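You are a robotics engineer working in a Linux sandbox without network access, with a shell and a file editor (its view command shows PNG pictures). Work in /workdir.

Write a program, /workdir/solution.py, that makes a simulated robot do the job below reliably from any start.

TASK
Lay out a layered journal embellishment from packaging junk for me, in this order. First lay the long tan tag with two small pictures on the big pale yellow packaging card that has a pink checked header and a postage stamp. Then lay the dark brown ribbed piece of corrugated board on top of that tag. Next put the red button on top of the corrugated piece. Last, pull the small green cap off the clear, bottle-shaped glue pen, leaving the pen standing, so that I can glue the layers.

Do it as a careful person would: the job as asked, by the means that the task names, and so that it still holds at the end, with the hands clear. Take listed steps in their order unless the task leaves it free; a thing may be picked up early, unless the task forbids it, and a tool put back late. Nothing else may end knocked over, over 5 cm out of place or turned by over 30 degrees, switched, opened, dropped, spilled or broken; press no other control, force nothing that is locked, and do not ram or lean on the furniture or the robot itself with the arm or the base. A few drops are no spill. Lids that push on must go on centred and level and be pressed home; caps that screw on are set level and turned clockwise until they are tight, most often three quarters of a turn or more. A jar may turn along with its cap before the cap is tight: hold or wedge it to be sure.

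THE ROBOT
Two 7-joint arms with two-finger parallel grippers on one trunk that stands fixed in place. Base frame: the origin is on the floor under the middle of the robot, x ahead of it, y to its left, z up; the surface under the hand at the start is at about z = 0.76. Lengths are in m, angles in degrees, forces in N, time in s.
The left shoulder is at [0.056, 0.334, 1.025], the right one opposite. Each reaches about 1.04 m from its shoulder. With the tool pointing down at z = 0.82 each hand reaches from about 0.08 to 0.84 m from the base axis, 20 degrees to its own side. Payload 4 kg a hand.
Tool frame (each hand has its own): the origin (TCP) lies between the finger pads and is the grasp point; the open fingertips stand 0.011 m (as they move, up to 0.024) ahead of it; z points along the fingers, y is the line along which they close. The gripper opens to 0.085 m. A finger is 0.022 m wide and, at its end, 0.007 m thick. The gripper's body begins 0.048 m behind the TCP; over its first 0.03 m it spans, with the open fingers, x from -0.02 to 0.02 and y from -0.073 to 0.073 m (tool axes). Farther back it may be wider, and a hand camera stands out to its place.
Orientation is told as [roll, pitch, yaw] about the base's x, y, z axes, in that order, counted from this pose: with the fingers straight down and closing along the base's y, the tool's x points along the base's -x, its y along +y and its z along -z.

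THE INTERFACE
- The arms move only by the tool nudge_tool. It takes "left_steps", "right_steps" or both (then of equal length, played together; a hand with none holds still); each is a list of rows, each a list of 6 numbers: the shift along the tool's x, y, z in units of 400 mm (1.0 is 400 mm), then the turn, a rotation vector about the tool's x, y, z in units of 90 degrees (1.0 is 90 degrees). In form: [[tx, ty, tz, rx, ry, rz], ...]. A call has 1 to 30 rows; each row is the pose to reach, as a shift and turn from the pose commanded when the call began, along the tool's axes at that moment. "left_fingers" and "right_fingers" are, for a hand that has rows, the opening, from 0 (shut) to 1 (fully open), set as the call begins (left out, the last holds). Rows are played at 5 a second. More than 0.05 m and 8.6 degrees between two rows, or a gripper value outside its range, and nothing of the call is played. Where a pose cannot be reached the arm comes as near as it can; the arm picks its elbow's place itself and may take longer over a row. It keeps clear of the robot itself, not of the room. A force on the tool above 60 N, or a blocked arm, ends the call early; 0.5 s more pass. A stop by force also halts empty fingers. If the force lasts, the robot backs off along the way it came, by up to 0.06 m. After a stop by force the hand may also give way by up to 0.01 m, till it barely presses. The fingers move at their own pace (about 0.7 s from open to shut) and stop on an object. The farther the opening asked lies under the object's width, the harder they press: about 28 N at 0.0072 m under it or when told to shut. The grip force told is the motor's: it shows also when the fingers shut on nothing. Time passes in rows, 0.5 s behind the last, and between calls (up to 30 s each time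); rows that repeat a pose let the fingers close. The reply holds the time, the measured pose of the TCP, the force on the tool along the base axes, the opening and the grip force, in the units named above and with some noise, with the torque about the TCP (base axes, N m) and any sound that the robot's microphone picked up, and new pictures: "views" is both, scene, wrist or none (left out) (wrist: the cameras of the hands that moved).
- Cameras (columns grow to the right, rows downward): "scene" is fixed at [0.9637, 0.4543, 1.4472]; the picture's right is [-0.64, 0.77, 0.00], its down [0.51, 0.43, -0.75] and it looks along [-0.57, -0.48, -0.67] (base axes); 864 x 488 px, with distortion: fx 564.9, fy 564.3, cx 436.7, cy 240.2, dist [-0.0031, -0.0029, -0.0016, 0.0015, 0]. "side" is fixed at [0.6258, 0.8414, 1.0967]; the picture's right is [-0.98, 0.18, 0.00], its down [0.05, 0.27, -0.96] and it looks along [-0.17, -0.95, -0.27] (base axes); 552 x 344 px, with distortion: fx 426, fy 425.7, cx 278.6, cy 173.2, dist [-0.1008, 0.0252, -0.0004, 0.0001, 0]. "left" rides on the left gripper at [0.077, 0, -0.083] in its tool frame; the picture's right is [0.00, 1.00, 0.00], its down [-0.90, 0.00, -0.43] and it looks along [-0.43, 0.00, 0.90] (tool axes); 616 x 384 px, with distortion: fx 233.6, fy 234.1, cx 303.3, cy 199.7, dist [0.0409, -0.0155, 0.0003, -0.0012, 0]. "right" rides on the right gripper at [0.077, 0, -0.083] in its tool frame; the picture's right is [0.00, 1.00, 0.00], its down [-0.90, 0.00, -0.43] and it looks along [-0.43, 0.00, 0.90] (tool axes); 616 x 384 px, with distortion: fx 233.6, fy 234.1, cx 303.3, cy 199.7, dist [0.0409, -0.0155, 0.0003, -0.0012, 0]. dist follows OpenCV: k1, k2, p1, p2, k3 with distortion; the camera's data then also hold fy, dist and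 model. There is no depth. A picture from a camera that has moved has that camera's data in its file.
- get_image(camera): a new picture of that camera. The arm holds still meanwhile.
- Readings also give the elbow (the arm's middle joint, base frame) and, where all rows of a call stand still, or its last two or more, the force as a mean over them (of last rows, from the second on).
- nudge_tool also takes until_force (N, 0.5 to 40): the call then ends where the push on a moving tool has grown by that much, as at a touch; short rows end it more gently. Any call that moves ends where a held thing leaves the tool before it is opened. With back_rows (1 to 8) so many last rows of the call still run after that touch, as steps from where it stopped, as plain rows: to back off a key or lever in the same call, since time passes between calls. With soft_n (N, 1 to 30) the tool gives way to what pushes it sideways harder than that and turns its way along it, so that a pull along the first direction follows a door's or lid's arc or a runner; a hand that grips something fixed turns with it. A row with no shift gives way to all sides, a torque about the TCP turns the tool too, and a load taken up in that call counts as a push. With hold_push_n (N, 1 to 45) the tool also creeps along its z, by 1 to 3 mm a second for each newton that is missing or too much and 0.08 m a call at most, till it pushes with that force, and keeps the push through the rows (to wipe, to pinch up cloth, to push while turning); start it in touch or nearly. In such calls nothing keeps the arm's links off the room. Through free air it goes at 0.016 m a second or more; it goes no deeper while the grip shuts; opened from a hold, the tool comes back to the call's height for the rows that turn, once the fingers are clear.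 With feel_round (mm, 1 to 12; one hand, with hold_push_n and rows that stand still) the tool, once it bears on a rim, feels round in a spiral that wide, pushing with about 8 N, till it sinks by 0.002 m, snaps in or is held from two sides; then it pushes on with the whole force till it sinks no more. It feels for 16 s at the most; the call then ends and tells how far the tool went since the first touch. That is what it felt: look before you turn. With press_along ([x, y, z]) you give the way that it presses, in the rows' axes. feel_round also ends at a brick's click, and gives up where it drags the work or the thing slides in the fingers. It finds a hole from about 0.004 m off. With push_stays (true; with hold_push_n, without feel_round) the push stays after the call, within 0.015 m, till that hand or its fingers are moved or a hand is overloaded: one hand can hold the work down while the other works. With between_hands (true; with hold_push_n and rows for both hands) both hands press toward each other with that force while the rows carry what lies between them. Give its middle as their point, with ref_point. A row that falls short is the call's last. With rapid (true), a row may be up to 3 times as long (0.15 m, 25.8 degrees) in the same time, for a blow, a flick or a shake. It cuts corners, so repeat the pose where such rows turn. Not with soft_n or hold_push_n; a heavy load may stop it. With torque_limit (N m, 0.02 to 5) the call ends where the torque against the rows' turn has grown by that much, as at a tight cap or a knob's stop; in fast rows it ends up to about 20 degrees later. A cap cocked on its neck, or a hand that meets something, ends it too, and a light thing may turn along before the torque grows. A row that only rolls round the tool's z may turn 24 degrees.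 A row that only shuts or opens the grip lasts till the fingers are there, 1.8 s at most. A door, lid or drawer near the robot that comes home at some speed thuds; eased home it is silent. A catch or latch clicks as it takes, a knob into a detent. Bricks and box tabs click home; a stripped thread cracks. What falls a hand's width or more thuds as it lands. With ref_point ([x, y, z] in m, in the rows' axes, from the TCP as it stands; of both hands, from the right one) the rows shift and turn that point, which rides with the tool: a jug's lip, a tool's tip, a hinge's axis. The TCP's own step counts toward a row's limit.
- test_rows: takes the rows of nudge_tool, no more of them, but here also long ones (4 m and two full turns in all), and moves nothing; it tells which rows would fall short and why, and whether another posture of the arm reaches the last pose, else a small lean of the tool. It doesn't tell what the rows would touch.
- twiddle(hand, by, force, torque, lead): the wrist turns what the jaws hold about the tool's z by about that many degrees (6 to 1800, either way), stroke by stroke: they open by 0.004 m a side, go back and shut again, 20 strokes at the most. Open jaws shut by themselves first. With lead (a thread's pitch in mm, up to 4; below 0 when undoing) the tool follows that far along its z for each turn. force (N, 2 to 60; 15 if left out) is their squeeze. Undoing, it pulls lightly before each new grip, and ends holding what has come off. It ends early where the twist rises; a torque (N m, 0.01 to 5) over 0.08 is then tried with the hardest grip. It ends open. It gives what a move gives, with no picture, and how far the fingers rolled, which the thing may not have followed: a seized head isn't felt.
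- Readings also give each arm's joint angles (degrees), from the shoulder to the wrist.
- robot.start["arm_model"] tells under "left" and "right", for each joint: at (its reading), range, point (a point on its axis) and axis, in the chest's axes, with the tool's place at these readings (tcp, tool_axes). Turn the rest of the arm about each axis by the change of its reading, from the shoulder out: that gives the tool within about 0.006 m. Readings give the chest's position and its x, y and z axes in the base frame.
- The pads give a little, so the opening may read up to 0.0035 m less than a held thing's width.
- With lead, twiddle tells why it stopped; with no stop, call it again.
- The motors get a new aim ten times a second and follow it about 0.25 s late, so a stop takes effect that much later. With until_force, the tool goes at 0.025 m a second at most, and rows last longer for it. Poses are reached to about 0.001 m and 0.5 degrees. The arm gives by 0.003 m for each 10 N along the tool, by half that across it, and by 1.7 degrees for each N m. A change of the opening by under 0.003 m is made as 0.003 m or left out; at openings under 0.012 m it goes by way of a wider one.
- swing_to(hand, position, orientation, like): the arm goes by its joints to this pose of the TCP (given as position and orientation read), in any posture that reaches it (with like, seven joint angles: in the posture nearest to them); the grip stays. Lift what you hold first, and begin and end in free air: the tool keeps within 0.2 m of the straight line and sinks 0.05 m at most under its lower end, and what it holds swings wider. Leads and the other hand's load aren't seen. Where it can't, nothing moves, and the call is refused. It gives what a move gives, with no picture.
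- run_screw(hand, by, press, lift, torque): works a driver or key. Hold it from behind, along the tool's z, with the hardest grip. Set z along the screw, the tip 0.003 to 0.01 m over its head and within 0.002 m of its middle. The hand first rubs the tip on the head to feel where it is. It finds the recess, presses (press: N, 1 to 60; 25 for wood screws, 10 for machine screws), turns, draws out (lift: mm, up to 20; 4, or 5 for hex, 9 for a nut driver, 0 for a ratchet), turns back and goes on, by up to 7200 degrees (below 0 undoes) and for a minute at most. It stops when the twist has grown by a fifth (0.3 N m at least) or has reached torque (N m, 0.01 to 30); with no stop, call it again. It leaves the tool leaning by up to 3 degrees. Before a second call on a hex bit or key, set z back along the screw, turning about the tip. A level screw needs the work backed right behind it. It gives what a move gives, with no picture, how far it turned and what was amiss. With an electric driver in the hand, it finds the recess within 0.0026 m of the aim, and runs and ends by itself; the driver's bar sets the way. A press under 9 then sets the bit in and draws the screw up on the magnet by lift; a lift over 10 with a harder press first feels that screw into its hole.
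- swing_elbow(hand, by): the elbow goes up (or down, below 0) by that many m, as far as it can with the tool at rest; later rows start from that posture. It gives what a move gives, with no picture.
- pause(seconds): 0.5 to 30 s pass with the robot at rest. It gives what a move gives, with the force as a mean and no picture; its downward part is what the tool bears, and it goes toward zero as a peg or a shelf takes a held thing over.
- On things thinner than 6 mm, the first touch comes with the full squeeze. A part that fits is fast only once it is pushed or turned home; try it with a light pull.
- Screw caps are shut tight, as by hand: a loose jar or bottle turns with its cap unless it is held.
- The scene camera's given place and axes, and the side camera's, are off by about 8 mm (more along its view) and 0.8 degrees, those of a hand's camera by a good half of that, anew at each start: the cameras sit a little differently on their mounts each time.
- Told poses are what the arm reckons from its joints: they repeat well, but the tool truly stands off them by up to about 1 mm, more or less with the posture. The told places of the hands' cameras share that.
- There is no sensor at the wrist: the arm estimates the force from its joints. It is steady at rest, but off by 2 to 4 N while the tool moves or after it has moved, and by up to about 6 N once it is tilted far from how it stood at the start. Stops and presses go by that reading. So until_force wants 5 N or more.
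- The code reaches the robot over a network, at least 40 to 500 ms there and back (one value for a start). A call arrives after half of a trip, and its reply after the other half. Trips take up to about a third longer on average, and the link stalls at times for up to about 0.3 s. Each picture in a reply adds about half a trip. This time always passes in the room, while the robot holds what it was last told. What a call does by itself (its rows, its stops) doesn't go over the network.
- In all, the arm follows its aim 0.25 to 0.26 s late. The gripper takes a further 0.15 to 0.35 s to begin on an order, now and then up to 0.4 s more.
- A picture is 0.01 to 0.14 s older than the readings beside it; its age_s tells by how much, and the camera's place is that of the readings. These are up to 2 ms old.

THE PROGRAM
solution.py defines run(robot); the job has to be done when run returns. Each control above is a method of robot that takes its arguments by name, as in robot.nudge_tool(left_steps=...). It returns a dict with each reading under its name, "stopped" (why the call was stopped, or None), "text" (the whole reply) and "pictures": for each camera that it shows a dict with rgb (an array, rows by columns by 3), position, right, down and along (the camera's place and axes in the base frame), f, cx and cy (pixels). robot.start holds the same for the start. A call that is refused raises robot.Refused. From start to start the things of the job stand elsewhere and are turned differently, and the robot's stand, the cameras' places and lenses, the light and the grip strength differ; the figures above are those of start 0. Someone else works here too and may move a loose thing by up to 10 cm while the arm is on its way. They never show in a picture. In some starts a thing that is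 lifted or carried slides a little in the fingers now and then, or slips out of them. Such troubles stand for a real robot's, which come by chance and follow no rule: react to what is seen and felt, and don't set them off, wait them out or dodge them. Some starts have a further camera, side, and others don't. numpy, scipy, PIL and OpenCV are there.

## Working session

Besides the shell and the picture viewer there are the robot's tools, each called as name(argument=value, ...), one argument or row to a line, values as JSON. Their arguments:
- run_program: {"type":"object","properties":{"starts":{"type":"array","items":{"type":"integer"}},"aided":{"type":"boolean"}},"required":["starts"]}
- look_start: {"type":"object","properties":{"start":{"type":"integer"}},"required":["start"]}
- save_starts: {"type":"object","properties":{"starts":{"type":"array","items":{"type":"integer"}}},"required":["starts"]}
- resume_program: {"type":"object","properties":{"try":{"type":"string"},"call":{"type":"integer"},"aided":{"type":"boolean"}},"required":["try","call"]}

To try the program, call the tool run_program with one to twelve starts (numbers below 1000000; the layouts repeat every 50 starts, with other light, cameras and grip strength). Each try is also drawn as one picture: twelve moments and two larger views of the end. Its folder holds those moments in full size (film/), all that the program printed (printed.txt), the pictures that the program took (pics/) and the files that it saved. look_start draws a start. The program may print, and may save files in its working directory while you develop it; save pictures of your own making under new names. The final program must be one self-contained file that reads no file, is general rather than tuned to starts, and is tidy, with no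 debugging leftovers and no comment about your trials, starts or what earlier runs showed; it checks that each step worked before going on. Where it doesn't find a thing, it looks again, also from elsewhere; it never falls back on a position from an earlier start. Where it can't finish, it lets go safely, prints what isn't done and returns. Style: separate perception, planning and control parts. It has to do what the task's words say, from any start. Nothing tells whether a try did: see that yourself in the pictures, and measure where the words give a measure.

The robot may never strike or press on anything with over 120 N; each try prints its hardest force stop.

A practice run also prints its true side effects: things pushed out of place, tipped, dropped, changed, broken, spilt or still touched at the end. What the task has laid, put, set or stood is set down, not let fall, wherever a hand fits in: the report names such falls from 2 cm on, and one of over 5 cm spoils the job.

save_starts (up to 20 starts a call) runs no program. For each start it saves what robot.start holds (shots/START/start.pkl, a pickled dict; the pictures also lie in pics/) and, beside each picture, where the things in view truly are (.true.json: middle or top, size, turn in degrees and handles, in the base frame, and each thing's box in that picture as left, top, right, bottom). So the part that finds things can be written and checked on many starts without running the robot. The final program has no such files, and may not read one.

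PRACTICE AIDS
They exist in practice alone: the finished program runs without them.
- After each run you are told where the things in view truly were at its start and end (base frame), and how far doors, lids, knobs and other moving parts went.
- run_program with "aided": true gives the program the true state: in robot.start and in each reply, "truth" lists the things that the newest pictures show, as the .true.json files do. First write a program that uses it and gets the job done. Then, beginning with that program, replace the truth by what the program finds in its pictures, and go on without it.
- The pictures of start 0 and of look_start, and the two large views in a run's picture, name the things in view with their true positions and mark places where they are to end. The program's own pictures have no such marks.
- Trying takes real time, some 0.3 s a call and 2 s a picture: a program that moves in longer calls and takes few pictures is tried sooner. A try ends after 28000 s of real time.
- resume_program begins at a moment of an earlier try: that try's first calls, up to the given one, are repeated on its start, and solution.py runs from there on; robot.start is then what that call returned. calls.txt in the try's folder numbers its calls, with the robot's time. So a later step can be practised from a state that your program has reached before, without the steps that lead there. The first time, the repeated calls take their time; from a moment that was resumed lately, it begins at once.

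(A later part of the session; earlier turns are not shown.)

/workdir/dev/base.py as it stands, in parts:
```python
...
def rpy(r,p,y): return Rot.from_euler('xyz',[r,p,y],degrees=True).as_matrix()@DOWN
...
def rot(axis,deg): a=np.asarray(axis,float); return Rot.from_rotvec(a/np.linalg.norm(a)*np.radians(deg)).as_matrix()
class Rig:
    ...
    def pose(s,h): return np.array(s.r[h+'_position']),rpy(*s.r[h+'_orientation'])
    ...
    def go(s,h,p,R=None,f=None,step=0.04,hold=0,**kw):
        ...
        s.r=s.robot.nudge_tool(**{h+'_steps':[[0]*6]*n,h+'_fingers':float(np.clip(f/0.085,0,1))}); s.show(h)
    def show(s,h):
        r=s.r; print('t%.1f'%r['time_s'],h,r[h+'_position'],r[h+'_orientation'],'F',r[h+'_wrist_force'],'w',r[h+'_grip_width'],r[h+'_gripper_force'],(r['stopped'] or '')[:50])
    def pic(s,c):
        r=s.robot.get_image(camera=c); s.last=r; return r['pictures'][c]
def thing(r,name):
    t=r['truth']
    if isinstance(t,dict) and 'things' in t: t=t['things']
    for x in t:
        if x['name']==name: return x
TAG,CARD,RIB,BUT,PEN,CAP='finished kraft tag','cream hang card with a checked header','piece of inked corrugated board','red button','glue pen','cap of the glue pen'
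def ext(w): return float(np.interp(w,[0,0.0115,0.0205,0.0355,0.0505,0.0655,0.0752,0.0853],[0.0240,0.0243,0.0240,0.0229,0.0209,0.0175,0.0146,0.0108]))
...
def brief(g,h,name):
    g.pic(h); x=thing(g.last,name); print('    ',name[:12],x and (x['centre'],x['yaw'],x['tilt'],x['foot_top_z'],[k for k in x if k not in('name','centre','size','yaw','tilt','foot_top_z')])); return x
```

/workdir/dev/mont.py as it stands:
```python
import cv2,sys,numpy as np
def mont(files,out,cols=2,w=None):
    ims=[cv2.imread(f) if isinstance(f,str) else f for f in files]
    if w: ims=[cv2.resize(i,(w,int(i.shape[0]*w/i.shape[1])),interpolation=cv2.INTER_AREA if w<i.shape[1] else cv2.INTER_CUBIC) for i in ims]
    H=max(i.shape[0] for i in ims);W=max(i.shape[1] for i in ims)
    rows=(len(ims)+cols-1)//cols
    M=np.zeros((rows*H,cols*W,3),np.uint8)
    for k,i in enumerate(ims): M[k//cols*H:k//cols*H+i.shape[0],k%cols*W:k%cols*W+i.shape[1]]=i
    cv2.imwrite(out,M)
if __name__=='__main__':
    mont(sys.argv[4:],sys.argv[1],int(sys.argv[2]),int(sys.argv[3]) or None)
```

```bash
cd /workdir; cat > dev/cam.py <<'E'
import numpy as np, cv2
def K(p): return np.array([[p['f'],0,p['cx']],[0,p.get('fy',p['f']),p['cy']],[0,0,1.]])
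def axes(p): return np.array([p['right'],p['down'],p['along']],float)
def project(p,X):
    X=np.asarray(X,float); c=(X-np.asarray(p['position']))@axes(p).T
    x,y=c[...,0]/c[...,2],c[...,1]/c[...,2]; k1,k2,p1,p2,k3=p['dist']; r2=x*x+y*y; f=1+k1*r2+k2*r2*r2+k3*r2**3
    return np.stack([p['f']*(x*f+2*p1*x*y+p2*(r2+2*x*x))+p['cx'],p['fy']*(y*f+p1*(r2+2*y*y)+2*p2*x*y)+p['cy']],-1)
def ray(p,uv):
    n=cv2.undistortPoints(np.asarray(uv,float).reshape(-1,1,2),K(p),np.asarray(p['dist'],float)).reshape(-1,2)
    return np.c_[n,np.ones(len(n))]@axes(p)
def onplane(p,uv,z):
    d=ray(p,uv); o=np.asarray(p['position']); return o+d*((z-o[2])/d[:,2])[:,None]
def tri(obs):
    A=np.zeros((3,3));b=np.zeros(3)
    for p,uv in obs:
        d=ray(p,[uv])[0]; d/=np.linalg.norm(d); M=np.eye(3)-np.outer(d,d); A+=M; b+=M@np.asarray(p['position'])
    return np.linalg.solve(A,b)
def load(f):
    import json
    p=json.load(open(f.replace('.png','.json'))); p['rgb']=cv2.imread(f)[:,:,::-1].copy(); return p
E
python3 - <<'E'
import sys; sys.path.insert(0,'dev')
from cam import *
np.set_printoptions(precision=3,suppress=True)
P=lambda s,c='scene':load(f'shots/{s}/pics/000_{c}.png')
print('front top right corner',tri([(P(0),(364,141)),(P(2),(129,700-488)),(P(3),(1031-864,655-488))]))
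print('front top left corner',tri([(P(2),(571,620-488)),(P(3),(1495-864,601-488)),(P(4),(420,1142-976))]))
print('back top left',tri([(P(2),(548,577-488)),(P(3),(1470-864,560-488))]))
print('front bottom left',tri([(P(2),(569,641-488)),(P(3),(1492-864,621-488)),(P(4),(420,1168-976))]))
print('table edge',onplane(P(0,'right'),[(100,42),(300,43),(500,46)],0.76),onplane(P(1,'right'),[(100,93),(300,95),(500,95)],0.76))
print('corner',onplane(P(0),[(256,122)],0.76),onplane(P(2),[(808,595-488)],0.76))
import pickle
for s in range(30):
    d=pickle.load(open(f'shots/{s}/start.pkl','rb'))
    print(s,d['left_position'],d['right_position'],d['left_orientation'],d['right_orientation'],d['chest position'],list(d['pictures']),d['pictures']['left']['f'],d['pictures']['left']['rgb'].shape[:2], (np.array(d['pictures']['left']['position'])-d['left_position']),d['pictures']['left']['along']) if s<12 else None
E
python3 - <<'E'
import cv2,sys; sys.path.insert(0,'/workdir/dev')
from mont import mont
a=cv2.imread('/workdir/shots/1/pics/000_scene.png')[0:300,130:430]
b=cv2.imread('/workdir/shots/4/pics/000_scene.png')[0:300,120:420]
c=cv2.imread('/workdir/shots/2/pics/000_scene.png')[0:200,220:420]
mont([a,b,c],'/tmp/a.png',3,500)
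E
```

```text
front top right corner [ 0.135 -0.461  0.727]
front top left corner [0.178 0.454 0.746]
back top left [0.108 0.416 0.824]
front bottom left [0.165 0.468 0.679]
table edge [[ 0.297 -0.445  0.76 ]
 [ 0.296 -0.173  0.76 ]
 [ 0.302  0.101  0.76 ]] [[ 0.352 -0.488  0.76 ]
 [ 0.353 -0.192  0.76 ]
 [ 0.355  0.107  0.76 ]]
corner [[ 0.32  -0.644  0.76 ]] [[0.28  1.025 0.76 ]]
0 [0.4601, 0.2896, 1.0364] [0.4273, -0.1691, 1.0637] [0.0, -0.1, 0.0] [0.0, 0.0, 0.0] [0.0, 0.0, 1.0246] ['scene', 'right', 'left', 'side'] 233.6 (384, 616) [-0.078 -0.001  0.083] [ 0.43   0.    -0.903]
1 [0.5059, 0.1978, 1.0177] [0.4196, -0.1886, 1.0664] [0.0, 0.0, 0.0] [0.1, 0.0, -0.1] [-0.0, -0.0002, 1.0247] ['scene', 'right', 'left', 'side'] 233.6 (384, 616) [-0.075  0.     0.082] [ 0.431  0.    -0.902]
2 [0.4155, 0.1976, 1.0721] [0.4446, -0.1175, 1.0391] [-0.1, -0.1, 0.1] [0.0, 0.0, 0.0] [-0.0001, -0.0001, 1.0248] ['scene', 'right', 'left', 'side'] 233.6 (384, 616) [-0.078  0.     0.083] [ 0.434 -0.002 -0.901]
3 [0.4672, 0.2774, 1.0448] [0.5153, -0.1717, 1.031] [0.0, 0.0, -0.1] [0.0, 0.0, 0.0] [-0.0, 0.0, 1.0247] ['scene', 'right', 'left', 'side'] 233.6 (384, 616) [-0.078 -0.     0.083] [ 0.43  -0.001 -0.903]
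4 [0.421, 0.1851, 1.0841] [0.499, -0.2148, 1.0286] [0.1, 0.1, 0.0] [0.1, 0.0, 0.0] [0.0, 0.0, 1.0248] ['scene', 'right', 'left', 'side'] 233.6 (384, 616) [-0.077 -0.     0.083] [ 0.429  0.003 -0.903]
5 [0.4048, 0.2185, 1.0948] [0.4215, -0.1848, 1.0802] [-0.1, -0.1, 0.1] [0.1, 0.0, -0.1] [0.0001, -0.0001, 1.0249] ['scene', 'right', 'left', 'side'] 233.6 (384, 616) [-0.078 -0.     0.083] [ 0.432 -0.002 -0.902]
6 [0.4999, 0.4178, 1.0296] [0.3728, -0.0483, 1.0704] [-0.1, -0.1, 0.3] [0.0, 0.0, 0.0] [0.0002, -0.0001, 1.0247] ['scene', 'right', 'left', 'side'] 233.6 (384, 616) [-0.077 -0.001  0.083] [ 0.431  0.001 -0.902]
7 [0.5102, 0.1868, 1.03] [0.4866, -0.2416, 1.0634] [0.0, 0.0, 0.0] [0.1, 0.0, 0.0] [-0.0, 0.0002, 1.0249] ['scene', 'right', 'left', 'side'] 233.6 (384, 616) [-0.077  0.001  0.083] [ 0.433  0.    -0.901]
8 [0.406, 0.2159, 1.0968] [0.5136, -0.1784, 1.012] [0.0, -0.1, -0.1] [0.0, 0.0, 0.0] [0.0001, -0.0, 1.0248] ['scene', 'right', 'left', 'side'] 233.6 (384, 616) [-0.077 -0.001  0.082] [ 0.431 -0.001 -0.902]
9 [0.4401, 0.1314, 1.0983] [0.4651, -0.2808, 1.0157] [-0.1, 0.0, 0.0] [0.0, 0.0, 0.0] [-0.0, -0.0, 1.0248] ['scene', 'right', 'left', 'side'] 233.6 (384, 616) [-0.076 -0.001  0.083] [ 0.429 -0.001 -0.903]
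10 [0.4746, 0.2646, 1.0535] [0.4427, -0.1266, 1.0623] [0.0, 0.0, 0.0] [0.1, 0.0, -0.1] [-0.0002, -0.0, 1.0249] ['scene', 'right', 'left', 'side'] 233.6 (384, 616) [-0.076 -0.001  0.083] [ 0.43  -0.001 -0.903]
11 [0.491, 0.2348, 1.0174] [0.4325, -0.1551, 1.0828] [0.1, -0.1, 0.1] [0.0, 0.1, -0.1] [-0.0001, -0.0001, 1.0249] ['scene', 'right', 'left', 'side'] 233.6 (384, 616) [-0.077 -0.001  0.083] [ 0.433  0.002 -0.901]
```

View /tmp/a.png

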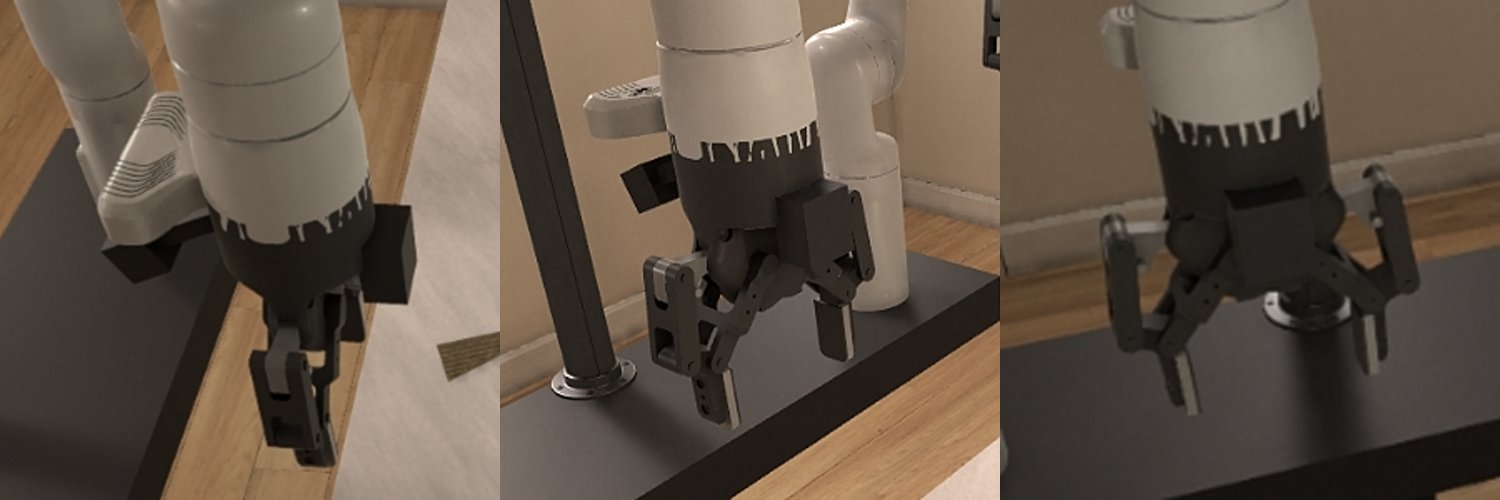

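```bash
cd /workdir; cat > dev/kin.py <<'E'
import numpy as np, pickle
from scipy.spatial.transform import Rotation as Rot
from scipy.optimize import least_squares
from base import rot,rpy,to_rpy
S=pickle.load(open('/workdir/shots/0/start.pkl','rb'))
def rod(a,t):
    Kx=np.array([[0,-a[2],a[1]],[a[2],0,-a[0]],[-a[1],a[0],0]]); return np.eye(3)+np.sin(t)*Kx+(1-np.cos(t))*Kx@Kx
class Kin:
    def __init__(s,h):
        m=S['arm_model'][h]; s.h=h; c=np.array([0,0,1.0246])
        s.at=np.array(m['at']); s.P=np.array(m['point'])+c; s.A=np.array(m['axis']); s.A/=np.linalg.norm(s.A,axis=1)[:,None]
        s.tcp=np.array(m['tcp'])+c; s.R=np.array(m['tool_axes']).T; s.rng=np.array(m['range'])
    def fk(s,q):
        R=np.eye(3);t=np.zeros(3);P=[];A=[]
        for i in range(7):
            P.append(R@s.P[i]+t);A.append(R@s.A[i])
            Q=rod(s.A[i],np.radians(q[i]-s.at[i])); t=t+R@(s.P[i]-Q@s.P[i]); R=R@Q
        return R@s.tcp+t,R@s.R,np.array(P),np.array(A)
    def ik(s,p,R,q0,it=60,center=0.0):
        q=np.array(q0,float); mid=s.rng.mean(1); half=(s.rng[:,1]-s.rng[:,0])/2
        for k in range(it):
            p1,R1,P,A=s.fk(q); e=np.r_[p-p1,0.3*Rot.from_matrix(R@R1.T).as_rotvec()]
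            J=np.r_[np.cross(A,p1-P).T,0.3*A.T]
            Ji=J.T@np.linalg.inv(J@J.T+1e-4*np.eye(6))
            dq=Ji@e
            if k<it-10: dq+=(np.eye(7)-Ji@J)@(-center*((q-mid)/half)**5)
            dq*=min(1,0.3/np.abs(dq).max()); q=np.clip(q+np.degrees(dq),s.rng[:,0],s.rng[:,1])
            if center==0 and np.abs(e).max()<1e-4: break
        return q,np.linalg.norm(e)
    def margin(s,q): return np.minimum(q-s.rng[:,0],s.rng[:,1]-q)
def side(az,tilt,cam):
    "closing axis in the vertical plane; cam=+1: camera on the left of the pointing direction"
    z=np.array([np.cos(np.radians(az))*np.cos(np.radians(tilt)),np.sin(np.radians(az))*np.cos(np.radians(tilt)),-np.sin(np.radians(tilt))])
    x=cam*np.array([-np.sin(np.radians(az)),np.cos(np.radians(az)),0]); return np.c_[x,np.cross(z,x),z]
E
cat > /tmp/k1.py <<'E'
import sys; sys.path.insert(0,'/workdir/dev')
from kin import *
from cam import *
P=lambda s,c='scene':load(f'/workdir/shots/{s}/pics/000_{c}.png')
print('column',onplane(P(1),[(948-864,253)],0.745),onplane(P(3),[(1259-864,567-488)],0.745),onplane(P(4),[(176,1203-976)],0.745))
print('base',onplane(P(2),[(197,675-488)],0.745),onplane(P(0),[(432,140)],0.745))
def segd(a,b,c,d):
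    t=np.linspace(0,1,12)[:,None]; X=a+(b-a)*t; Y=c+(d-c)*t; return np.linalg.norm(X[:,None]-Y[None],axis=2).min()
k=Kin('right')
for edge in (0.30,0.40):
  for az in (60,45,30,-45,-60):
    for tilt in (15,25):
      out=[]
      for y in (-0.45,-0.38,-0.3,-0.2,-0.1,0,0.1):
        p=np.array([edge-0.033,y,0.765]); best=None
        q=k.at; 
        p0,R0=np.array([edge+0.05,y,0.85]),rpy(0,0,az-90 if az>0 else az+90)
        cam=-1 if az>0 else 1
        q,e=k.ik(p0,R0,q,40,0.3); R=side(az,tilt,cam); w=Rot.from_matrix(R0.T@R).as_rotvec()
        for t in (0.33,0.66,1): q,e=k.ik(p0+(p-p0)*t,R0@Rot.from_rotvec(w*t).as_matrix(),q,25,0.3)
        _,_,PP,_=k.fk(q)
        col=(np.array([0.0,0,0.74]),np.array([0.0,0,1.5])); base=(np.array([0.06,-0.33,0.74]),np.array([0.06,-0.33,1.06]))
        d=min(min(segd(PP[5],p-0.05*R[:,2],*o),segd(PP[3],PP[5],*o))-r for o,r in ((col,0.08),(base,0.095)))
        out.append('   --    ' if e>2e-3 else '%3d/j%d/%3d'%(k.margin(q).min(),k.margin(q).argmin()+1,d*1000))
      print(edge,az,tilt,' | '.join(out))
E
python3 /tmp/k1.py
```

```text
column [[-0.0378  0.0067  0.745 ]] [[-0.0359  0.0017  0.745 ]] [[-0.0053 -0.0173  0.745 ]]
base [[ 0.0411 -0.3411  0.745 ]] [[ 0.094  -0.2837  0.745 ]]
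0.3 60 15    --     |    --     |   9/j4/ 69 |    --     |    --     |    --     |   1/j4/-46
0.3 60 25    --     |    --     |    --     |    --     |    --     |    --     |    --    
0.3 45 15  25/j4/136 |  14/j4/ 86 |   2/j4/ 30 |    --     |    --     |    --     |    --    
0.3 45 25  18/j4/136 |   7/j4/ 87 |    --     |    --     |    --     |    --     |    --    
0.3 30 15    --     |    --     |    --     |    --     |    --     |   2/j4/-15 |  16/j4/-58
0.3 30 25    --     |    --     |    --     |    --     |    --     |    --     |  13/j4/-58
0.3 -45 15    --     |    --     |    --     |    --     |    --     |    --     |    --    
0.3 -45 25    --     |    --     |    --     |    --     |    --     |    --     |    --    
0.3 -60 15    --     |   7/j4/ 59 |  18/j4/ 48 |  35/j4/ 53 |  30/j6/ 35 |  18/j6/ 18 |    --    
0.3 -60 25    --     |   0/j4/ 59 |  12/j4/ 60 |  29/j4/ 55 |  36/j6/ 61 |  26/j6/ 26 |   9/j6/ 29
0.4 60 15    --     |    --     |    --     |    --     |    --     |    --     |   7/j4/  0
0.4 60 25    --     |    --     |    --     |    --     |    --     |    --     |    --    
0.4 45 15  27/j4/206 |  16/j4/157 |   6/j4/100 |    --     |    --     |    --     |   7/j6/114
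0.4 45 25  22/j4/206 |  11/j4/157 |   0/j4/100 |    --     |    --     |    --     |   9/j4/116
0.4 30 15    --     |    --     |    --     |    --     |    --     |   2/j4/-33 |  16/j4/-18
0.4 30 25    --     |    --     |    --     |    --     |    --     |    --     |  14/j4/ 32
0.4 -45 15    --     |    --     |    --     |    --     |    --     |    --     |    --    
0.4 -45 25    --     |    --     |    --     |    --     |    --     |    --     |    --    
0.4 -60 15   6/j4/111 |  13/j4/146 |  24/j4/143 |  38/j6/143 |  30/j6/ 99 |  20/j6/ 68 |    --    
0.4 -60 25   0/j4/110 |   8/j4/145 |  19/j4/154 |  34/j4/151 |  35/j6/133 |  26/j6/ 87 |   9/j6/ 81
```

```bash
cd /workdir; cat >> dev/base.py <<'E'
def side(az,tilt,cam):
    z=np.array([np.cos(np.radians(az))*np.cos(np.radians(tilt)),np.sin(np.radians(az))*np.cos(np.radians(tilt)),-np.sin(np.radians(tilt))])
    x=cam*np.array([-np.sin(np.radians(az)),np.cos(np.radians(az)),0]); return np.c_[x,np.cross(z,x),z]
def u(a): return np.array([np.cos(np.radians(a)),np.sin(np.radians(a)),0.])
Z=np.array([0,0,1.])
def joints(g,h): print('    q',g.r[h+'_joint angles'],g.r[h+'_elbow'])
E
cat > dev/e4.py <<'E'
def run(robot):
    g=Rig(robot); h='right'; edge=0.30
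    g.go('left',[0.5,0.35,1.0],rpy(0,0,0))
    x=brief(g,h,TAG); w=0.045
    for k in range(2):
        c=np.array([*x['centre'][:2],0.76]); a=x['yaw']
        p=c+0.015*u(a)+Z*ext(w); R=rpy(0,0,a+90)
        g.go(h,p+Z*0.015,R,f=w,hold=1)
        x=brief(g,h,TAG)
    g.go(h,p-Z*0.005,R,step=0.002,until_force=5)
    z=g.pose(h)[0][2]
    psi=-60; c1=np.array([edge+0.02,-0.2,0]); p1=c1+0.015*u(psi); p1[2]=z
    g.go(h,g.pose(h)[0],R,hold=3,hold_push_n=6)
    p1[2]=g.pose(h)[0][2]
    g.go(h,p1+[0.1,0,0],rpy(0,0,psi+90),step=0.01,hold_push_n=6)
    brief(g,h,TAG); p1[2]=g.pose(h)[0][2]
    g.go(h,p1,rpy(0,0,psi+90),step=0.01,hold_push_n=6)
    print('want',c1); brief(g,h,TAG)
    g.go(h,p1+Z*0.06,step=0.02); x=brief(g,h,TAG); joints(g,h)
    c=np.array([*x['centre'][:2],0.761]); a=x['yaw']
    R=side(a,20,-1); w=0.035
    tip=c-u(a)*(0.076-0.02)
    p=tip-R[:,2]*ext(w)
    g.go(h,p-R[:,2]*0.04+Z*0.05,R,f=w); joints(g,h)
    g.go(h,p-R[:,2]*0.04,R,step=0.02); joints(g,h); g.pic(h)
    g.go(h,p,R,step=0.01,hold=1); joints(g,h); g.pic(h); g.pic('scene'); g.pic('side')
E
cat dev/base.py dev/e4.py > solution.py
```

```text
(no output)
```

run_program(
  starts=[0],
  aided=true,
)

```text
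start 0: the program ran to its end; ended at 27 s after 21 calls; force stops 0; side effects: none; picture: runs/006_start0/film.png
truly, at the start (base frame, m): finished kraft tag middle [0.383, -0.174, 0.761], turned -24.0 degrees; cream hang card with a checked header middle [0.677, 0.145, 0.762], turned -85.0 degrees; piece of inked corrugated board middle [0.406, 0.082, 0.761], turned -157.0 degrees; red button middle [0.518, 0.261, 0.761], turned 160.0 degrees; glue pen middle [0.736, 0.032, 0.818], turned -116.0 degrees; blue button middle [0.465, 0.27, 0.761], turned -90.0 degrees; barcode flap of the game carton middle [0.639, 0.352, 0.772], turned to -0.0 degrees (shut -5.0, open 150.0); blue side tab of the game carton middle [0.667, 0.269, 0.772], turned to -0.0 degrees (shut -5.0, open 150.0); strip of white gauze middle [0.595, -0.28, 0.761], its own corners [[0.573, -0.21, 0.761], [0.581, -0.355, 0.76], [0.617, -0.353, 0.76], [0.607, -0.206, 0.762]], 96% lying open; long white offcut middle [0.674, 0.436, 0.76], turned -89.0 degrees; plain white card middle [0.703, 0.157, 0.76], turned -97.0 degrees; rose-gold stapler middle [0.679, -0.061, 0.774], turned 13.0 degrees; staple magazine middle [0.677, -0.05, 0.774], turned to -0.0 degrees (shut 0.0, open 4.0); strip of peeled liner middle [0.7, -0.18, 0.76], turned -90.0 degrees; stapler arm middle [0.68, -0.028, 0.774], turned to -0.0 degrees (shut 0.0, open 7.0); cap of the glue pen middle [0.735, 0.031, 0.871], turned -116.0 degrees
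truly, at the end (base frame, m): finished kraft tag middle [0.377, -0.215, 0.761], turned -38.0 degrees; cream hang card with a checked header middle [0.677, 0.145, 0.762], turned -85.0 degrees; piece of inked corrugated board middle [0.406, 0.082, 0.761], turned -157.0 degrees; red button middle [0.518, 0.261, 0.761], turned 160.0 degrees; glue pen middle [0.736, 0.032, 0.818], turned -116.0 degrees; blue button middle [0.465, 0.27, 0.761], turned -90.0 degrees; barcode flap of the game carton middle [0.639, 0.352, 0.772], turned to -0.0 degrees (shut -5.0, open 150.0); blue side tab of the game carton middle [0.667, 0.269, 0.772], turned to -0.0 degrees (shut -5.0, open 150.0); strip of white gauze middle [0.595, -0.28, 0.761], its own corners [[0.573, -0.21, 0.761], [0.581, -0.355, 0.76], [0.617, -0.353, 0.76], [0.607, -0.206, 0.762]], 96% lying open; long white offcut middle [0.674, 0.436, 0.76], turned -89.0 degrees; blank manila tag middle [0.66, 0.55, 0.76], turned -84.0 degrees; flattened game carton middle [0.775, 0.338, 0.77], turned -90.0 degrees; plain white card middle [0.703, 0.157, 0.76], turned -97.0 degrees; short white slip of paper middle [0.55, -0.45, 0.76], its own corners [[0.541, -0.439, 0.76], [0.557, -0.461, 0.76], [0.562, -0.458, 0.76], [0.562, -0.458, 0.76]], 100% lying open; rose-gold stapler middle [0.679, -0.061, 0.774], turned 13.0 degrees; staple magazine middle [0.677, -0.05, 0.774], turned to -0.0 degrees (shut 0.0, open 4.0)
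truly, parts that move: barcode flap of the game carton turns from -5 (shut) to 150 (open) degrees: -0 at the start, -0 to -0 on the way, -0 at the end; blue side tab of the game carton turns from -5 (shut) to 150 (open) degrees: -0 at the start, -0 to -0 on the way, -0 at the end; staple magazine turns from 0 (shut) to 4 (open) degrees: -0 at the start, -0 to -0 on the way, -0 at the end; stapler arm turns from 0 (shut) to 7 (open) degrees: -0 at the start, -0 to -0 on the way, -0 at the end
t1.3 left [0.4996, 0.3504, 1.0002] [-0.2, 0.0, 0.1] F [0.2, -0.9, 1.9] w 0.0853 0.1 
     finished kra ([0.383, -0.174, 0.761], -24.0, 0, [0.76, 0.763], [])
t4.5 right [0.3962, -0.1797, 0.7963] [0.1, 0.0, 66.2] F [-0.4, -0.8, 1.0] w 0.0452 0.1 
     finished kra ([0.461, -0.213, 0.761], -23.0, 0, [0.76, 0.763], [])
t6.5 right [0.4758, -0.2193, 0.7972] [0.2, -0.1, 66.6] F [-1.5, -0.3, 0.8] w 0.0452 0.2 
     finished kra ([0.461, -0.213, 0.761], -23.0, 0, [0.76, 0.763], [])
t9.8 right [0.4741, -0.2191, 0.7824] [0.0, 0.0, 67.1] F [-1.6, 0.3, 1.9] w 0.0452 0.1 stopped in row 10 (right hand): the force on the t
t11.4 right [0.4743, -0.2191, 0.7823] [0.0, 0.0, 67.1] F [-2.7, -0.4, 7.8] w 0.0452 0.9 
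t13.2 right [0.428, -0.2124, 0.7825] [-0.4, -0.2, 29.7] F [1.8, -0.3, 5.1] w 0.0455 0.3 
     finished kra ([0.439, -0.211, 0.761], -39.0, 0, [0.76, 0.763], [])
t16.6 right [0.327, -0.2138, 0.7825] [0.0, -0.2, 30.0] F [1.3, -0.8, 3.6] w 0.0452 0.3 
want [ 0.32 -0.2   0.  ]
     finished kra ([0.378, -0.215, 0.761], -38.0, 0, [0.76, 0.763], [])
t18.6 right [0.3274, -0.2132, 0.8407] [0.1, -0.1, 30.1] F [-0.7, 0.5, -0.1] w 0.0452 0.0 
     finished kra ([0.377, -0.215, 0.761], -38.0, 0, [0.76, 0.763], [])
    q [-26.4, 41.9, -73.4, 129.9, 54.9, 51.3, 126.6] [0.303, -0.4616, 1.3419]
t22.0 right [0.2861, -0.1435, 0.833] [-69.8, 0.0, 52.3] F [0.1, -1.5, -0.9] w 0.0352 0.0 
    q [65.1, 65.4, -35.4, 120.0, 62.3, 97.6, 74.3] [0.226, 0.0129, 1.204]
t23.4 right [0.2866, -0.1448, 0.7831] [-70.0, -0.1, 51.6] F [0.3, -1.1, 1.5] w 0.036 0.0 
    q [66.3, 72.6, -32.2, 117.0, 65.4, 95.3, 71.2] [0.2269, 0.0339, 1.1541]
t25.6 right [0.3111, -0.1667, 0.7669] [-69.8, 0.5, 52.3] F [-10.9, -0.7, -0.8] w 0.044 3.8 
    q [62.8, 74.7, -30.2, 120.1, 70.5, 93.3, 69.3] [0.2499, 0.0269, 1.1391]
```

```bash
cd /workdir; cat > dev/e5.py <<'E'
def settle(g,h,w,dy):
    x=brief(g,h,TAG)
    for k in range(3):
        c=np.array([*x['centre'][:2],0.76]); a=(x['yaw']+dy+90)%180-90
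        p=c+Z*ext(w); R=rpy(0,0,a)
        g.go(h,p+Z*0.012,R,f=w,hold=1)
        x=brief(g,h,TAG)
        if np.linalg.norm(np.array(x['centre'][:2])-c[:2])<0.002: break
    g.go(h,p-Z*0.005,R,step=0.002,until_force=5)
    return a
def run(robot):
    g=Rig(robot); h='right'; edge=0.35
    g.go('left',[0.5,0.35,1.0],rpy(0,0,0))
    for F,d in ((2,-0.04),(12,0.04)):
        settle(g,h,0.045,90); print('DRAG',F)
        g.go(h,g.pose(h)[0],hold=4,hold_push_n=F)
        g.go(h,g.pose(h)[0]+[0,d,0],step=0.004,hold_push_n=F); brief(g,h,TAG)
        g.go(h,g.pose(h)[0]+Z*0.03)
    print('STRADDLE')
    a=settle(g,h,0.08,0); p=g.pose(h)[0]; p[2]+=ext(0.068)-ext(0.08)-0.0005
    g.go(h,p,hold=4,f=0.0675); brief(g,h,TAG)
    g.go(h,g.pose(h)[0],hold=3,hold_push_n=3)
    def push(p,a):
        p=np.array([p[0],p[1],g.pose(h)[0][2]]); g.go(h,p,rpy(0,0,a),step=0.01,hold_push_n=3); brief(g,h,TAG)
    push(p,0); push(p+[0,0.1,0],0); push(p+[0.0,0.1,0],-50)
    q=p+[0,0.1,0]; push(q+u(220)*(q[0]-edge-0.027)/np.cos(np.radians(40)),-50)
    g.go(h,g.pose(h)[0]+Z*0.001,f=0.08,hold=3)
    g.go(h,g.pose(h)[0]+Z*0.06,step=0.02); x=brief(g,h,TAG); joints(g,h)
E
cat dev/base.py dev/e5.py > solution.py
```

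```text
(no output)
```

run_program(
  starts=[1],
  aided=true,
)

```text
start 1: the program ran to its end; ended at 50 s after 35 calls; force stops 0; side effects: none; picture: runs/007_start1/film.png
truly, at the start (base frame, m): finished kraft tag middle [0.533, -0.178, 0.761], turned 150.0 degrees; cream hang card with a checked header middle [0.727, 0.145, 0.762], turned -85.0 degrees; piece of inked corrugated board middle [0.459, 0.124, 0.761], turned -48.0 degrees; red button middle [0.434, -0.139, 0.761], turned 161.0 degrees; glue pen middle [0.786, 0.032, 0.818], turned -116.0 degrees; blue button middle [0.515, 0.27, 0.761], turned -90.0 degrees; blue side tab of the game carton middle [0.716, 0.269, 0.772], turned to -0.0 degrees (shut -5.0, open 150.0); barcode flap of the game carton middle [0.689, 0.352, 0.772], turned to -0.0 degrees (shut -5.0, open 150.0); plain white card middle [0.753, 0.158, 0.76], turned -97.0 degrees; cap of the glue pen middle [0.785, 0.031, 0.871], turned -116.0 degrees; strip of white gauze middle [0.645, -0.28, 0.761], its own corners [[0.623, -0.21, 0.761], [0.631, -0.355, 0.76], [0.667, -0.352, 0.76], [0.657, -0.206, 0.762]], 96% lying open; windmill postage stamp middle [0.803, 0.177, 0.763], turned -86.0 degrees; stapler arm middle [0.73, -0.028, 0.774], turned to -0.0 degrees (shut 0.0, open 7.0); plum-headed sticker card sealed in its sleeve middle [0.824, 0.177, 0.761], turned -132.0 degrees; staple magazine middle [0.727, -0.05, 0.774], turned to -0.0 degrees (shut 0.0, open 4.0); long white offcut middle [0.724, 0.436, 0.76], turned -89.0 degrees
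truly, at the end (base frame, m): finished kraft tag middle [0.459, -0.161, 0.761], turned 148.0 degrees; cream hang card with a checked header middle [0.727, 0.145, 0.762], turned -85.0 degrees; piece of inked corrugated board middle [0.459, 0.124, 0.761], turned -48.0 degrees; red button middle [0.389, -0.172, 0.761], turned 159.0 degrees; glue pen middle [0.786, 0.032, 0.818], turned -116.0 degrees; blue button middle [0.515, 0.27, 0.761], turned -90.0 degrees; strip of white gauze middle [0.645, -0.28, 0.761], its own corners [[0.623, -0.21, 0.761], [0.631, -0.355, 0.76], [0.667, -0.352, 0.76], [0.657, -0.206, 0.762]], 96% lying open; barcode flap of the game carton middle [0.689, 0.352, 0.772], turned to -0.0 degrees (shut -5.0, open 150.0); blue side tab of the game carton middle [0.716, 0.269, 0.772], turned to -0.0 degrees (shut -5.0, open 150.0); long white offcut middle [0.724, 0.436, 0.76], turned -89.0 degrees; blank manila tag middle [0.71, 0.55, 0.76], turned -84.0 degrees; strip of peeled liner middle [0.75, -0.18, 0.76], turned -90.0 degrees; rose-gold stapler middle [0.729, -0.061, 0.774], turned 13.0 degrees; staple magazine middle [0.727, -0.05, 0.774], turned to -0.0 degrees (shut 0.0, open 4.0); plain white card middle [0.753, 0.158, 0.76], turned -97.0 degrees; flattened game carton middle [0.824, 0.338, 0.77], turned -90.0 degrees
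truly, parts that move: blue side tab of the game carton turns from -5 (shut) to 150 (open) degrees: -0 at the start, -0 to -0 on the way, -0 at the end; barcode flap of the game carton turns from -5 (shut) to 150 (open) degrees: -0 at the start, -0 to -0 on the way, -0 at the end; stapler arm turns from 0 (shut) to 7 (open) degrees: -0 at the start, -0 to -0 on the way, -0 at the end; staple magazine turns from 0 (shut) to 4 (open) degrees: -0 at the start, -0 to -0 on the way, -0 at the end; punch lever turns from 0 (shut) to 22 (open) degrees: -0 at the start, -0 to -0 on the way, -0 at the end
, 2.4, 1.8] w 0.0451 0.1 
     finished kra ([0.531, -0.199, 0.761], 151.0, 0, [0.76, 0.763], [])
t12.7 right [0.5325, -0.2189, 0.8107] [-0.1, -0.2, 60.2] F [0.0, 1.9, -0.5] w 0.0451 0.0 
     finished kra ([0.531, -0.199, 0.761], 151.0, 0, [0.76, 0.763], [])
t14.1 right [0.5313, -0.1981, 0.7938] [0.1, 0.4, 60.9] F [0.2, 1.2, 0.6] w 0.0451 0.0 
     finished kra ([0.531, -0.199, 0.761], 151.0, 0, [0.76, 0.763], [])
t16.8 right [0.5315, -0.1996, 0.7823] [0.1, 0.3, 60.9] F [0.1, 0.0, -0.1] w 0.0451 0.0 stopped in row 9 (right hand): the force on the to
DRAG 12
t19.1 right [0.5317, -0.1984, 0.7823] [-0.1, -0.2, 61.0] F [-3.1, -0.6, 12.8] w 0.0431 2.5 
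t22.6 right [0.5322, -0.1598, 0.7826] [-0.4, -0.1, 60.9] F [-2.0, -2.7, 9.1] w 0.0416 0.1 
     finished kra ([0.539, -0.172, 0.761], 152.0, 0, [0.76, 0.763], [])
t24.2 right [0.5316, -0.1593, 0.8063] [-0.1, -0.1, 61.2] F [-0.5, 1.1, -0.3] w 0.0451 0.1 
STRADDLE
     finished kra ([0.539, -0.171, 0.761], 152.0, 0, [0.76, 0.763], [])
t27.7 right [0.5385, -0.1707, 0.7852] [-0.3, 0.0, -28.3] F [0.3, 2.2, -0.8] w 0.0801 0.0 
     finished kra ([0.539, -0.171, 0.761], 152.0, 0, [0.76, 0.763], [])
t30.4 right [0.5385, -0.1711, 0.7726] [0.1, 0.3, -27.7] F [-0.3, 0.1, 1.8] w 0.0801 0.5 stopped in row 9 (right hand): the force on the to
t32.5 right [0.5387, -0.1708, 0.7765] [0.0, 0.1, -27.8] F [-1.2, 1.9, 2.1] w 0.068 0.1 
     finished kra ([0.539, -0.172, 0.761], 152.0, 0, [0.76, 0.763], [])
t34.2 right [0.5387, -0.1708, 0.7765] [0.0, 0.1, -27.8] F [-1.2, 1.6, 3.3] w 0.068 0.2 
t35.7 right [0.5393, -0.1715, 0.7771] [0.1, -0.1, -0.1] F [0.0, 1.2, 4.5] w 0.0684 1.1 
     finished kra ([0.536, -0.172, 0.761], 161.0, 0, [0.76, 0.763], [])
t38.8 right [0.5374, -0.0714, 0.7771] [-0.2, 0.0, -0.2] F [-2.2, 0.3, 4.9] w 0.0689 1.8 
     finished kra ([0.536, -0.12, 0.761], 162.0, 0, [0.76, 0.763], [])
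t41.1 right [0.5394, -0.071, 0.777] [-0.3, 0.1, -49.8] F [0.2, 0.0, 2.5] w 0.0684 0.5 
     finished kra ([0.516, -0.115, 0.761], 148.0, 0, [0.76, 0.763], [])
t46.4 right [0.376, -0.207, 0.7766] [0.4, 0.2, -49.7] F [0.4, 1.7, 0.6] w 0.068 0.1 
     finished kra ([0.459, -0.161, 0.761], 148.0, 0, [0.76, 0.763], [])
t48.1 right [0.3765, -0.2067, 0.7769] [0.4, 0.2, -50.2] F [0.3, 0.9, 0.0] w 0.0801 0.1 
t49.4 right [0.3764, -0.206, 0.8377] [0.5, 0.1, -50.2] F [0.2, 0.2, -1.5] w 0.0801 0.0 
     finished kra ([0.459, -0.161, 0.761], 148.0, 0, [0.76, 0.763], [])
    q [-19.4, 36.9, -57.5, 122.4, 45.4, 44.9, 62.3] [0.292, -0.42, 1.3642]
```

```bash
cd /workdir; sed -i "s/    def show(s,h):/    quiet=False\n    def show(s,h):\n        if s.quiet: return/" dev/base.py; cat > dev/e6.py <<'E'
def tag(g):
    x=thing(g.r,TAG); return np.array([*x['centre'][:2],0.76]),x['yaw']
def drag(g,h,w,F,step,pitch=0,roll=0,dy=90,along=0,dist=0.05):
    for k in range(3):
        c,a=tag(g); yaw=(a+dy+90)%180-90
        R=rot(Z,yaw)@rpy(roll,pitch,0)
        low=np.array([0.011*np.sign(-pitch),(w/2+0.007)*np.sign(-roll),ext(w)])
        p=c+along*u(a)-R@low
        g.go(h,p+Z*0.012,R,f=w,hold=2)
        if np.linalg.norm(tag(g)[0]-c)<0.002: break
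    g.go(h,p-Z*0.005,R,step=0.002,until_force=5)
    zt=(g.pose(h)[0]+R@low)[2]
    g.go(h,g.pose(h)[0],hold=4,hold_push_n=F); F0=np.array(g.r[h+'_wrist_force'])
    d=np.array([0,1. if c[1]<-0.25 else -1.,0]); p0=g.pose(h)[0]; c0,a0=tag(g); t0=g.r['time_s']
    g.go(h,p0+d*dist,step=step,hold_push_n=F); c1,a1=tag(g); p1=g.pose(h)[0]
    print('w%.3f F%g step%.3f pitch%d roll%d along%.2f: touch %.4f ratio %.2f side %.3f turn %d  F0'%(w,F,step,pitch,roll,along,zt,(c1-c0)@d/((p1-p0)@d),(c1-c0)[0],a1-a0),F0,g.r[h+'_wrist_force'],'dt %.1f'%(g.r['time_s']-t0))
    g.go(h,g.pose(h)[0]+Z*0.02)
def run(robot):
    g=Rig(robot); h='right'; g.quiet=True
    g.go('left',[0.5,0.35,1.0],rpy(0,0,0))
    for F,step in ((1,0.01),(3,0.002),(3,0.03),(8,0.002),(8,0.03),(15,0.004),(15,0.03),(25,0.01)):
        drag(g,h,0.04,F,step)
    for F in (3,12):
        drag(g,h,0.0,F,0.01)
        drag(g,h,0.04,F,0.01,pitch=-25)
        drag(g,h,0.04,F,0.01,pitch=-25,dy=0)
        drag(g,h,0.0,F,0.01,roll=25)
        drag(g,h,0.08,F,0.01)
    for al in (-0.06,-0.03,0.03,0.05,0.068):
        drag(g,h,0.0,4,0.01,along=al,dist=0.01)
E
cat dev/base.py dev/e6.py > solution.py
```

```text
(no output)
```

run_program(
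  starts=[9],
  aided=true,
)

```text
start 9: the program ran to its end; ended at 210 s after 116 calls; force stops 0; side effects: none; picture: runs/008_start9/film.png
truly, at the start (base frame, m): finished kraft tag middle [0.434, -0.27, 0.761], turned -91.0 degrees; cream hang card with a checked header middle [0.727, 0.095, 0.762], turned -85.0 degrees; piece of inked corrugated board middle [0.575, -0.133, 0.761], turned 37.0 degrees; red button middle [0.531, 0.032, 0.761], turned -70.0 degrees; glue pen middle [0.786, -0.018, 0.818], turned -116.0 degrees; strip of white gauze middle [0.645, -0.33, 0.761], its own corners [[0.623, -0.26, 0.761], [0.631, -0.405, 0.76], [0.667, -0.403, 0.76], [0.657, -0.256, 0.762]], 96% lying open; blue button middle [0.515, 0.22, 0.761], turned -90.0 degrees; short white slip of paper middle [0.6, -0.5, 0.76], its own corners [[0.591, -0.489, 0.76], [0.607, -0.511, 0.76], [0.612, -0.508, 0.76], [0.612, -0.508, 0.76]], 100% lying open; strip of peeled liner middle [0.75, -0.23, 0.76], turned -90.0 degrees; rose-gold stapler middle [0.729, -0.111, 0.774], turned 13.0 degrees; staple magazine middle [0.727, -0.1, 0.774], turned to -0.0 degrees (shut 0.0, open 4.0); stapler arm middle [0.73, -0.078, 0.774], turned to -0.0 degrees (shut 0.0, open 7.0); punch lever middle [0.805, -0.42, 0.81], turned to -0.0 degrees (shut 0.0, open 22.0); one-hole punch middle [0.79, -0.42, 0.78], turned -90.0 degrees; brown kraft card middle [0.76, -0.089, 0.76], turned -56.0 degrees; blue side tab of the game carton middle [0.717, 0.219, 0.772], turned to -0.0 degrees (shut -5.0, open 150.0)
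truly, at the end (base frame, m): finished kraft tag middle [0.46, -0.244, 0.761], turned -90.0 degrees; cream hang card with a checked header middle [0.727, 0.095, 0.762], turned -85.0 degrees; piece of inked corrugated board middle [0.575, -0.133, 0.761], turned 37.0 degrees; red button middle [0.531, 0.032, 0.761], turned -70.0 degrees; glue pen middle [0.786, -0.018, 0.818], turned -116.0 degrees; strip of white gauze middle [0.645, -0.33, 0.761], its own corners [[0.623, -0.26, 0.761], [0.631, -0.405, 0.76], [0.667, -0.403, 0.76], [0.657, -0.256, 0.762]], 96% lying open; short white slip of paper middle [0.6, -0.5, 0.76], its own corners [[0.591, -0.489, 0.76], [0.607, -0.511, 0.76], [0.612, -0.508, 0.76], [0.612, -0.508, 0.76]], 100% lying open; blue button middle [0.515, 0.22, 0.761], turned -90.0 degrees; barcode flap of the game carton middle [0.689, 0.302, 0.772], turned to -0.0 degrees (shut -5.0, open 150.0); strip of peeled liner middle [0.75, -0.23, 0.76], turned -90.0 degrees; long white offcut middle [0.724, 0.386, 0.76], turned -89.0 degrees; rose-gold stapler middle [0.729, -0.111, 0.774], turned 13.0 degrees; blue side tab of the game carton middle [0.717, 0.219, 0.772], turned to -0.0 degrees (shut -5.0, open 150.0); staple magazine middle [0.727, -0.1, 0.774], turned to -0.0 degrees (shut 0.0, open 4.0); one-hole punch middle [0.79, -0.42, 0.78], turned -90.0 degrees; blank manila tag middle [0.71, 0.5, 0.76], turned -84.0 degrees
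truly, parts that move: staple magazine turns from 0 (shut) to 4 (open) degrees: -0 at the start, -0 to -0 on the way, -0 at the end; stapler arm turns from 0 (shut) to 7 (open) degrees: -0 at the start, -0 to -0 on the way, -0 at the end; punch lever turns from 0 (shut) to 22 (open) degrees: -0 at the start, -0 to -0 on the way, -0 at the end; blue side tab of the game carton turns from -5 (shut) to 150 (open) degrees: -0 at the start, -0 to -0 on the way, -0 at the end; barcode flap of the game carton turns from -5 (shut) to 150 (open) degrees: -0 at the start, -0 to -0 on the way, -0 at the end
8 step0.030 pitch0 roll0 along0.00: touch 0.7612 ratio 0.52 side 0.002 turn 1  F0 [-1.  -0.2  8.2] [-0.7, 3.3, 9.3] dt 1.1
w0.040 F15 step0.004 pitch0 roll0 along0.00: touch 0.7613 ratio 0.45 side 0.002 turn 1  F0 [-3.3 -1.4 15.1] [0.0, 1.4, 14.7] dt 4.0
w0.040 F15 step0.030 pitch0 roll0 along0.00: touch 0.7611 ratio 0.84 side 0.001 turn -1  F0 [-1.8  1.7 13.9] [-0.4, -2.3, 1.0] dt 1.2
w0.040 F25 step0.010 pitch0 roll0 along0.00: touch 0.7614 ratio 0.86 side 0.002 turn 0  F0 [-4.3 -1.9 25.2] [1.0, -0.3, -0.2] dt 1.4
w0.000 F3 step0.010 pitch0 roll0 along0.00: touch 0.7609 ratio 0.42 side 0.000 turn 1  F0 [ 0.5 -0.9  2. ] [0.1, -0.8, 2.4] dt 1.7
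w0.040 F3 step0.010 pitch-25 roll0 along0.00: touch 0.7612 ratio 0.50 side 0.000 turn 1  F0 [ 1.1 -1.   3.7] [0.6, 1.3, 4.6] dt 1.9
w0.040 F3 step0.010 pitch-25 roll0 along0.00: touch 0.7613 ratio 0.75 side 0.001 turn 0  F0 [-1.1  0.6  2.6] [-2.0, -5.6, 13.3] dt 1.8
w0.000 F3 step0.010 pitch0 roll25 along0.00: touch 0.7597 ratio 0.78 side 0.001 turn 0  F0 [ 1.4 -1.9  2.3] [1.8, 7.9, 13.4] dt 1.9
w0.080 F3 step0.010 pitch0 roll0 along0.00: touch 0.7612 ratio 0.70 side 0.000 turn 1  F0 [0.9 0.3 2.7] [1.0, -1.8, 4.4] dt 1.7
w0.000 F12 step0.010 pitch0 roll0 along0.00: touch 0.7610 ratio 0.79 side 0.002 turn 0  F0 [-0.6 -0.5 12.1] [1.4, 4.9, 11.6] dt 2.0
w0.040 F12 step0.010 pitch-25 roll0 along0.00: touch 0.7613 ratio 0.72 side 0.004 turn -2  F0 [-1.8 -0.5 11.9] [1.1, -4.6, 10.8] dt 1.8
w0.040 F12 step0.010 pitch-25 roll0 along0.00: touch 0.7612 ratio 0.85 side 0.000 turn 1  F0 [-0.4 -4.3 10.5] [2.9, 9.2, 24.6] dt 2.4
w0.000 F12 step0.010 pitch0 roll25 along0.00: touch 0.7594 ratio 0.79 side 0.002 turn 0  F0 [ 0.1 -3.1 11.6] [2.5, -2.9, 1.8] dt 1.8
w0.080 F12 step0.010 pitch0 roll0 along0.00: touch 0.7612 ratio 0.98 side 0.001 turn 0  F0 [-1.1  0.  11.8] [1.1, 0.5, 0.1] dt 1.8
w0.000 F4 step0.010 pitch0 roll0 along-0.06: touch 0.7609 ratio 0.70 side 0.000 turn 1  F0 [2.5 1.2 3. ] [-0.1, -1.3, 4.4] dt 1.1
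w0.000 F4 step0.010 pitch0 roll0 along-0.03: touch 0.7609 ratio 0.74 side 0.000 turn 0  F0 [-0.2 -0.5  4.5] [0.5, -0.3, 3.3] dt 1.1
w0.000 F4 step0.010 pitch0 roll0 along0.03: touch 0.7608 ratio 0.95 side 0.001 turn 0  F0 [-0.9  0.1  4.4] [0.7, 3.5, 2.0] dt 1.1
w0.000 F4 step0.010 pitch0 roll0 along0.05: touch 0.7626 ratio 0.52 side 0.001 turn 0  F0 [-0.4  0.7  4.6] [1.0, 0.1, -0.6] dt 1.2
w0.000 F4 step0.010 pitch0 roll0 along0.07: touch 0.7626 ratio 0.85 side 0.001 turn 0  F0 [-0.2 -1.2  3.5] [0.1, -2.9, 5.1] dt 1.1
```

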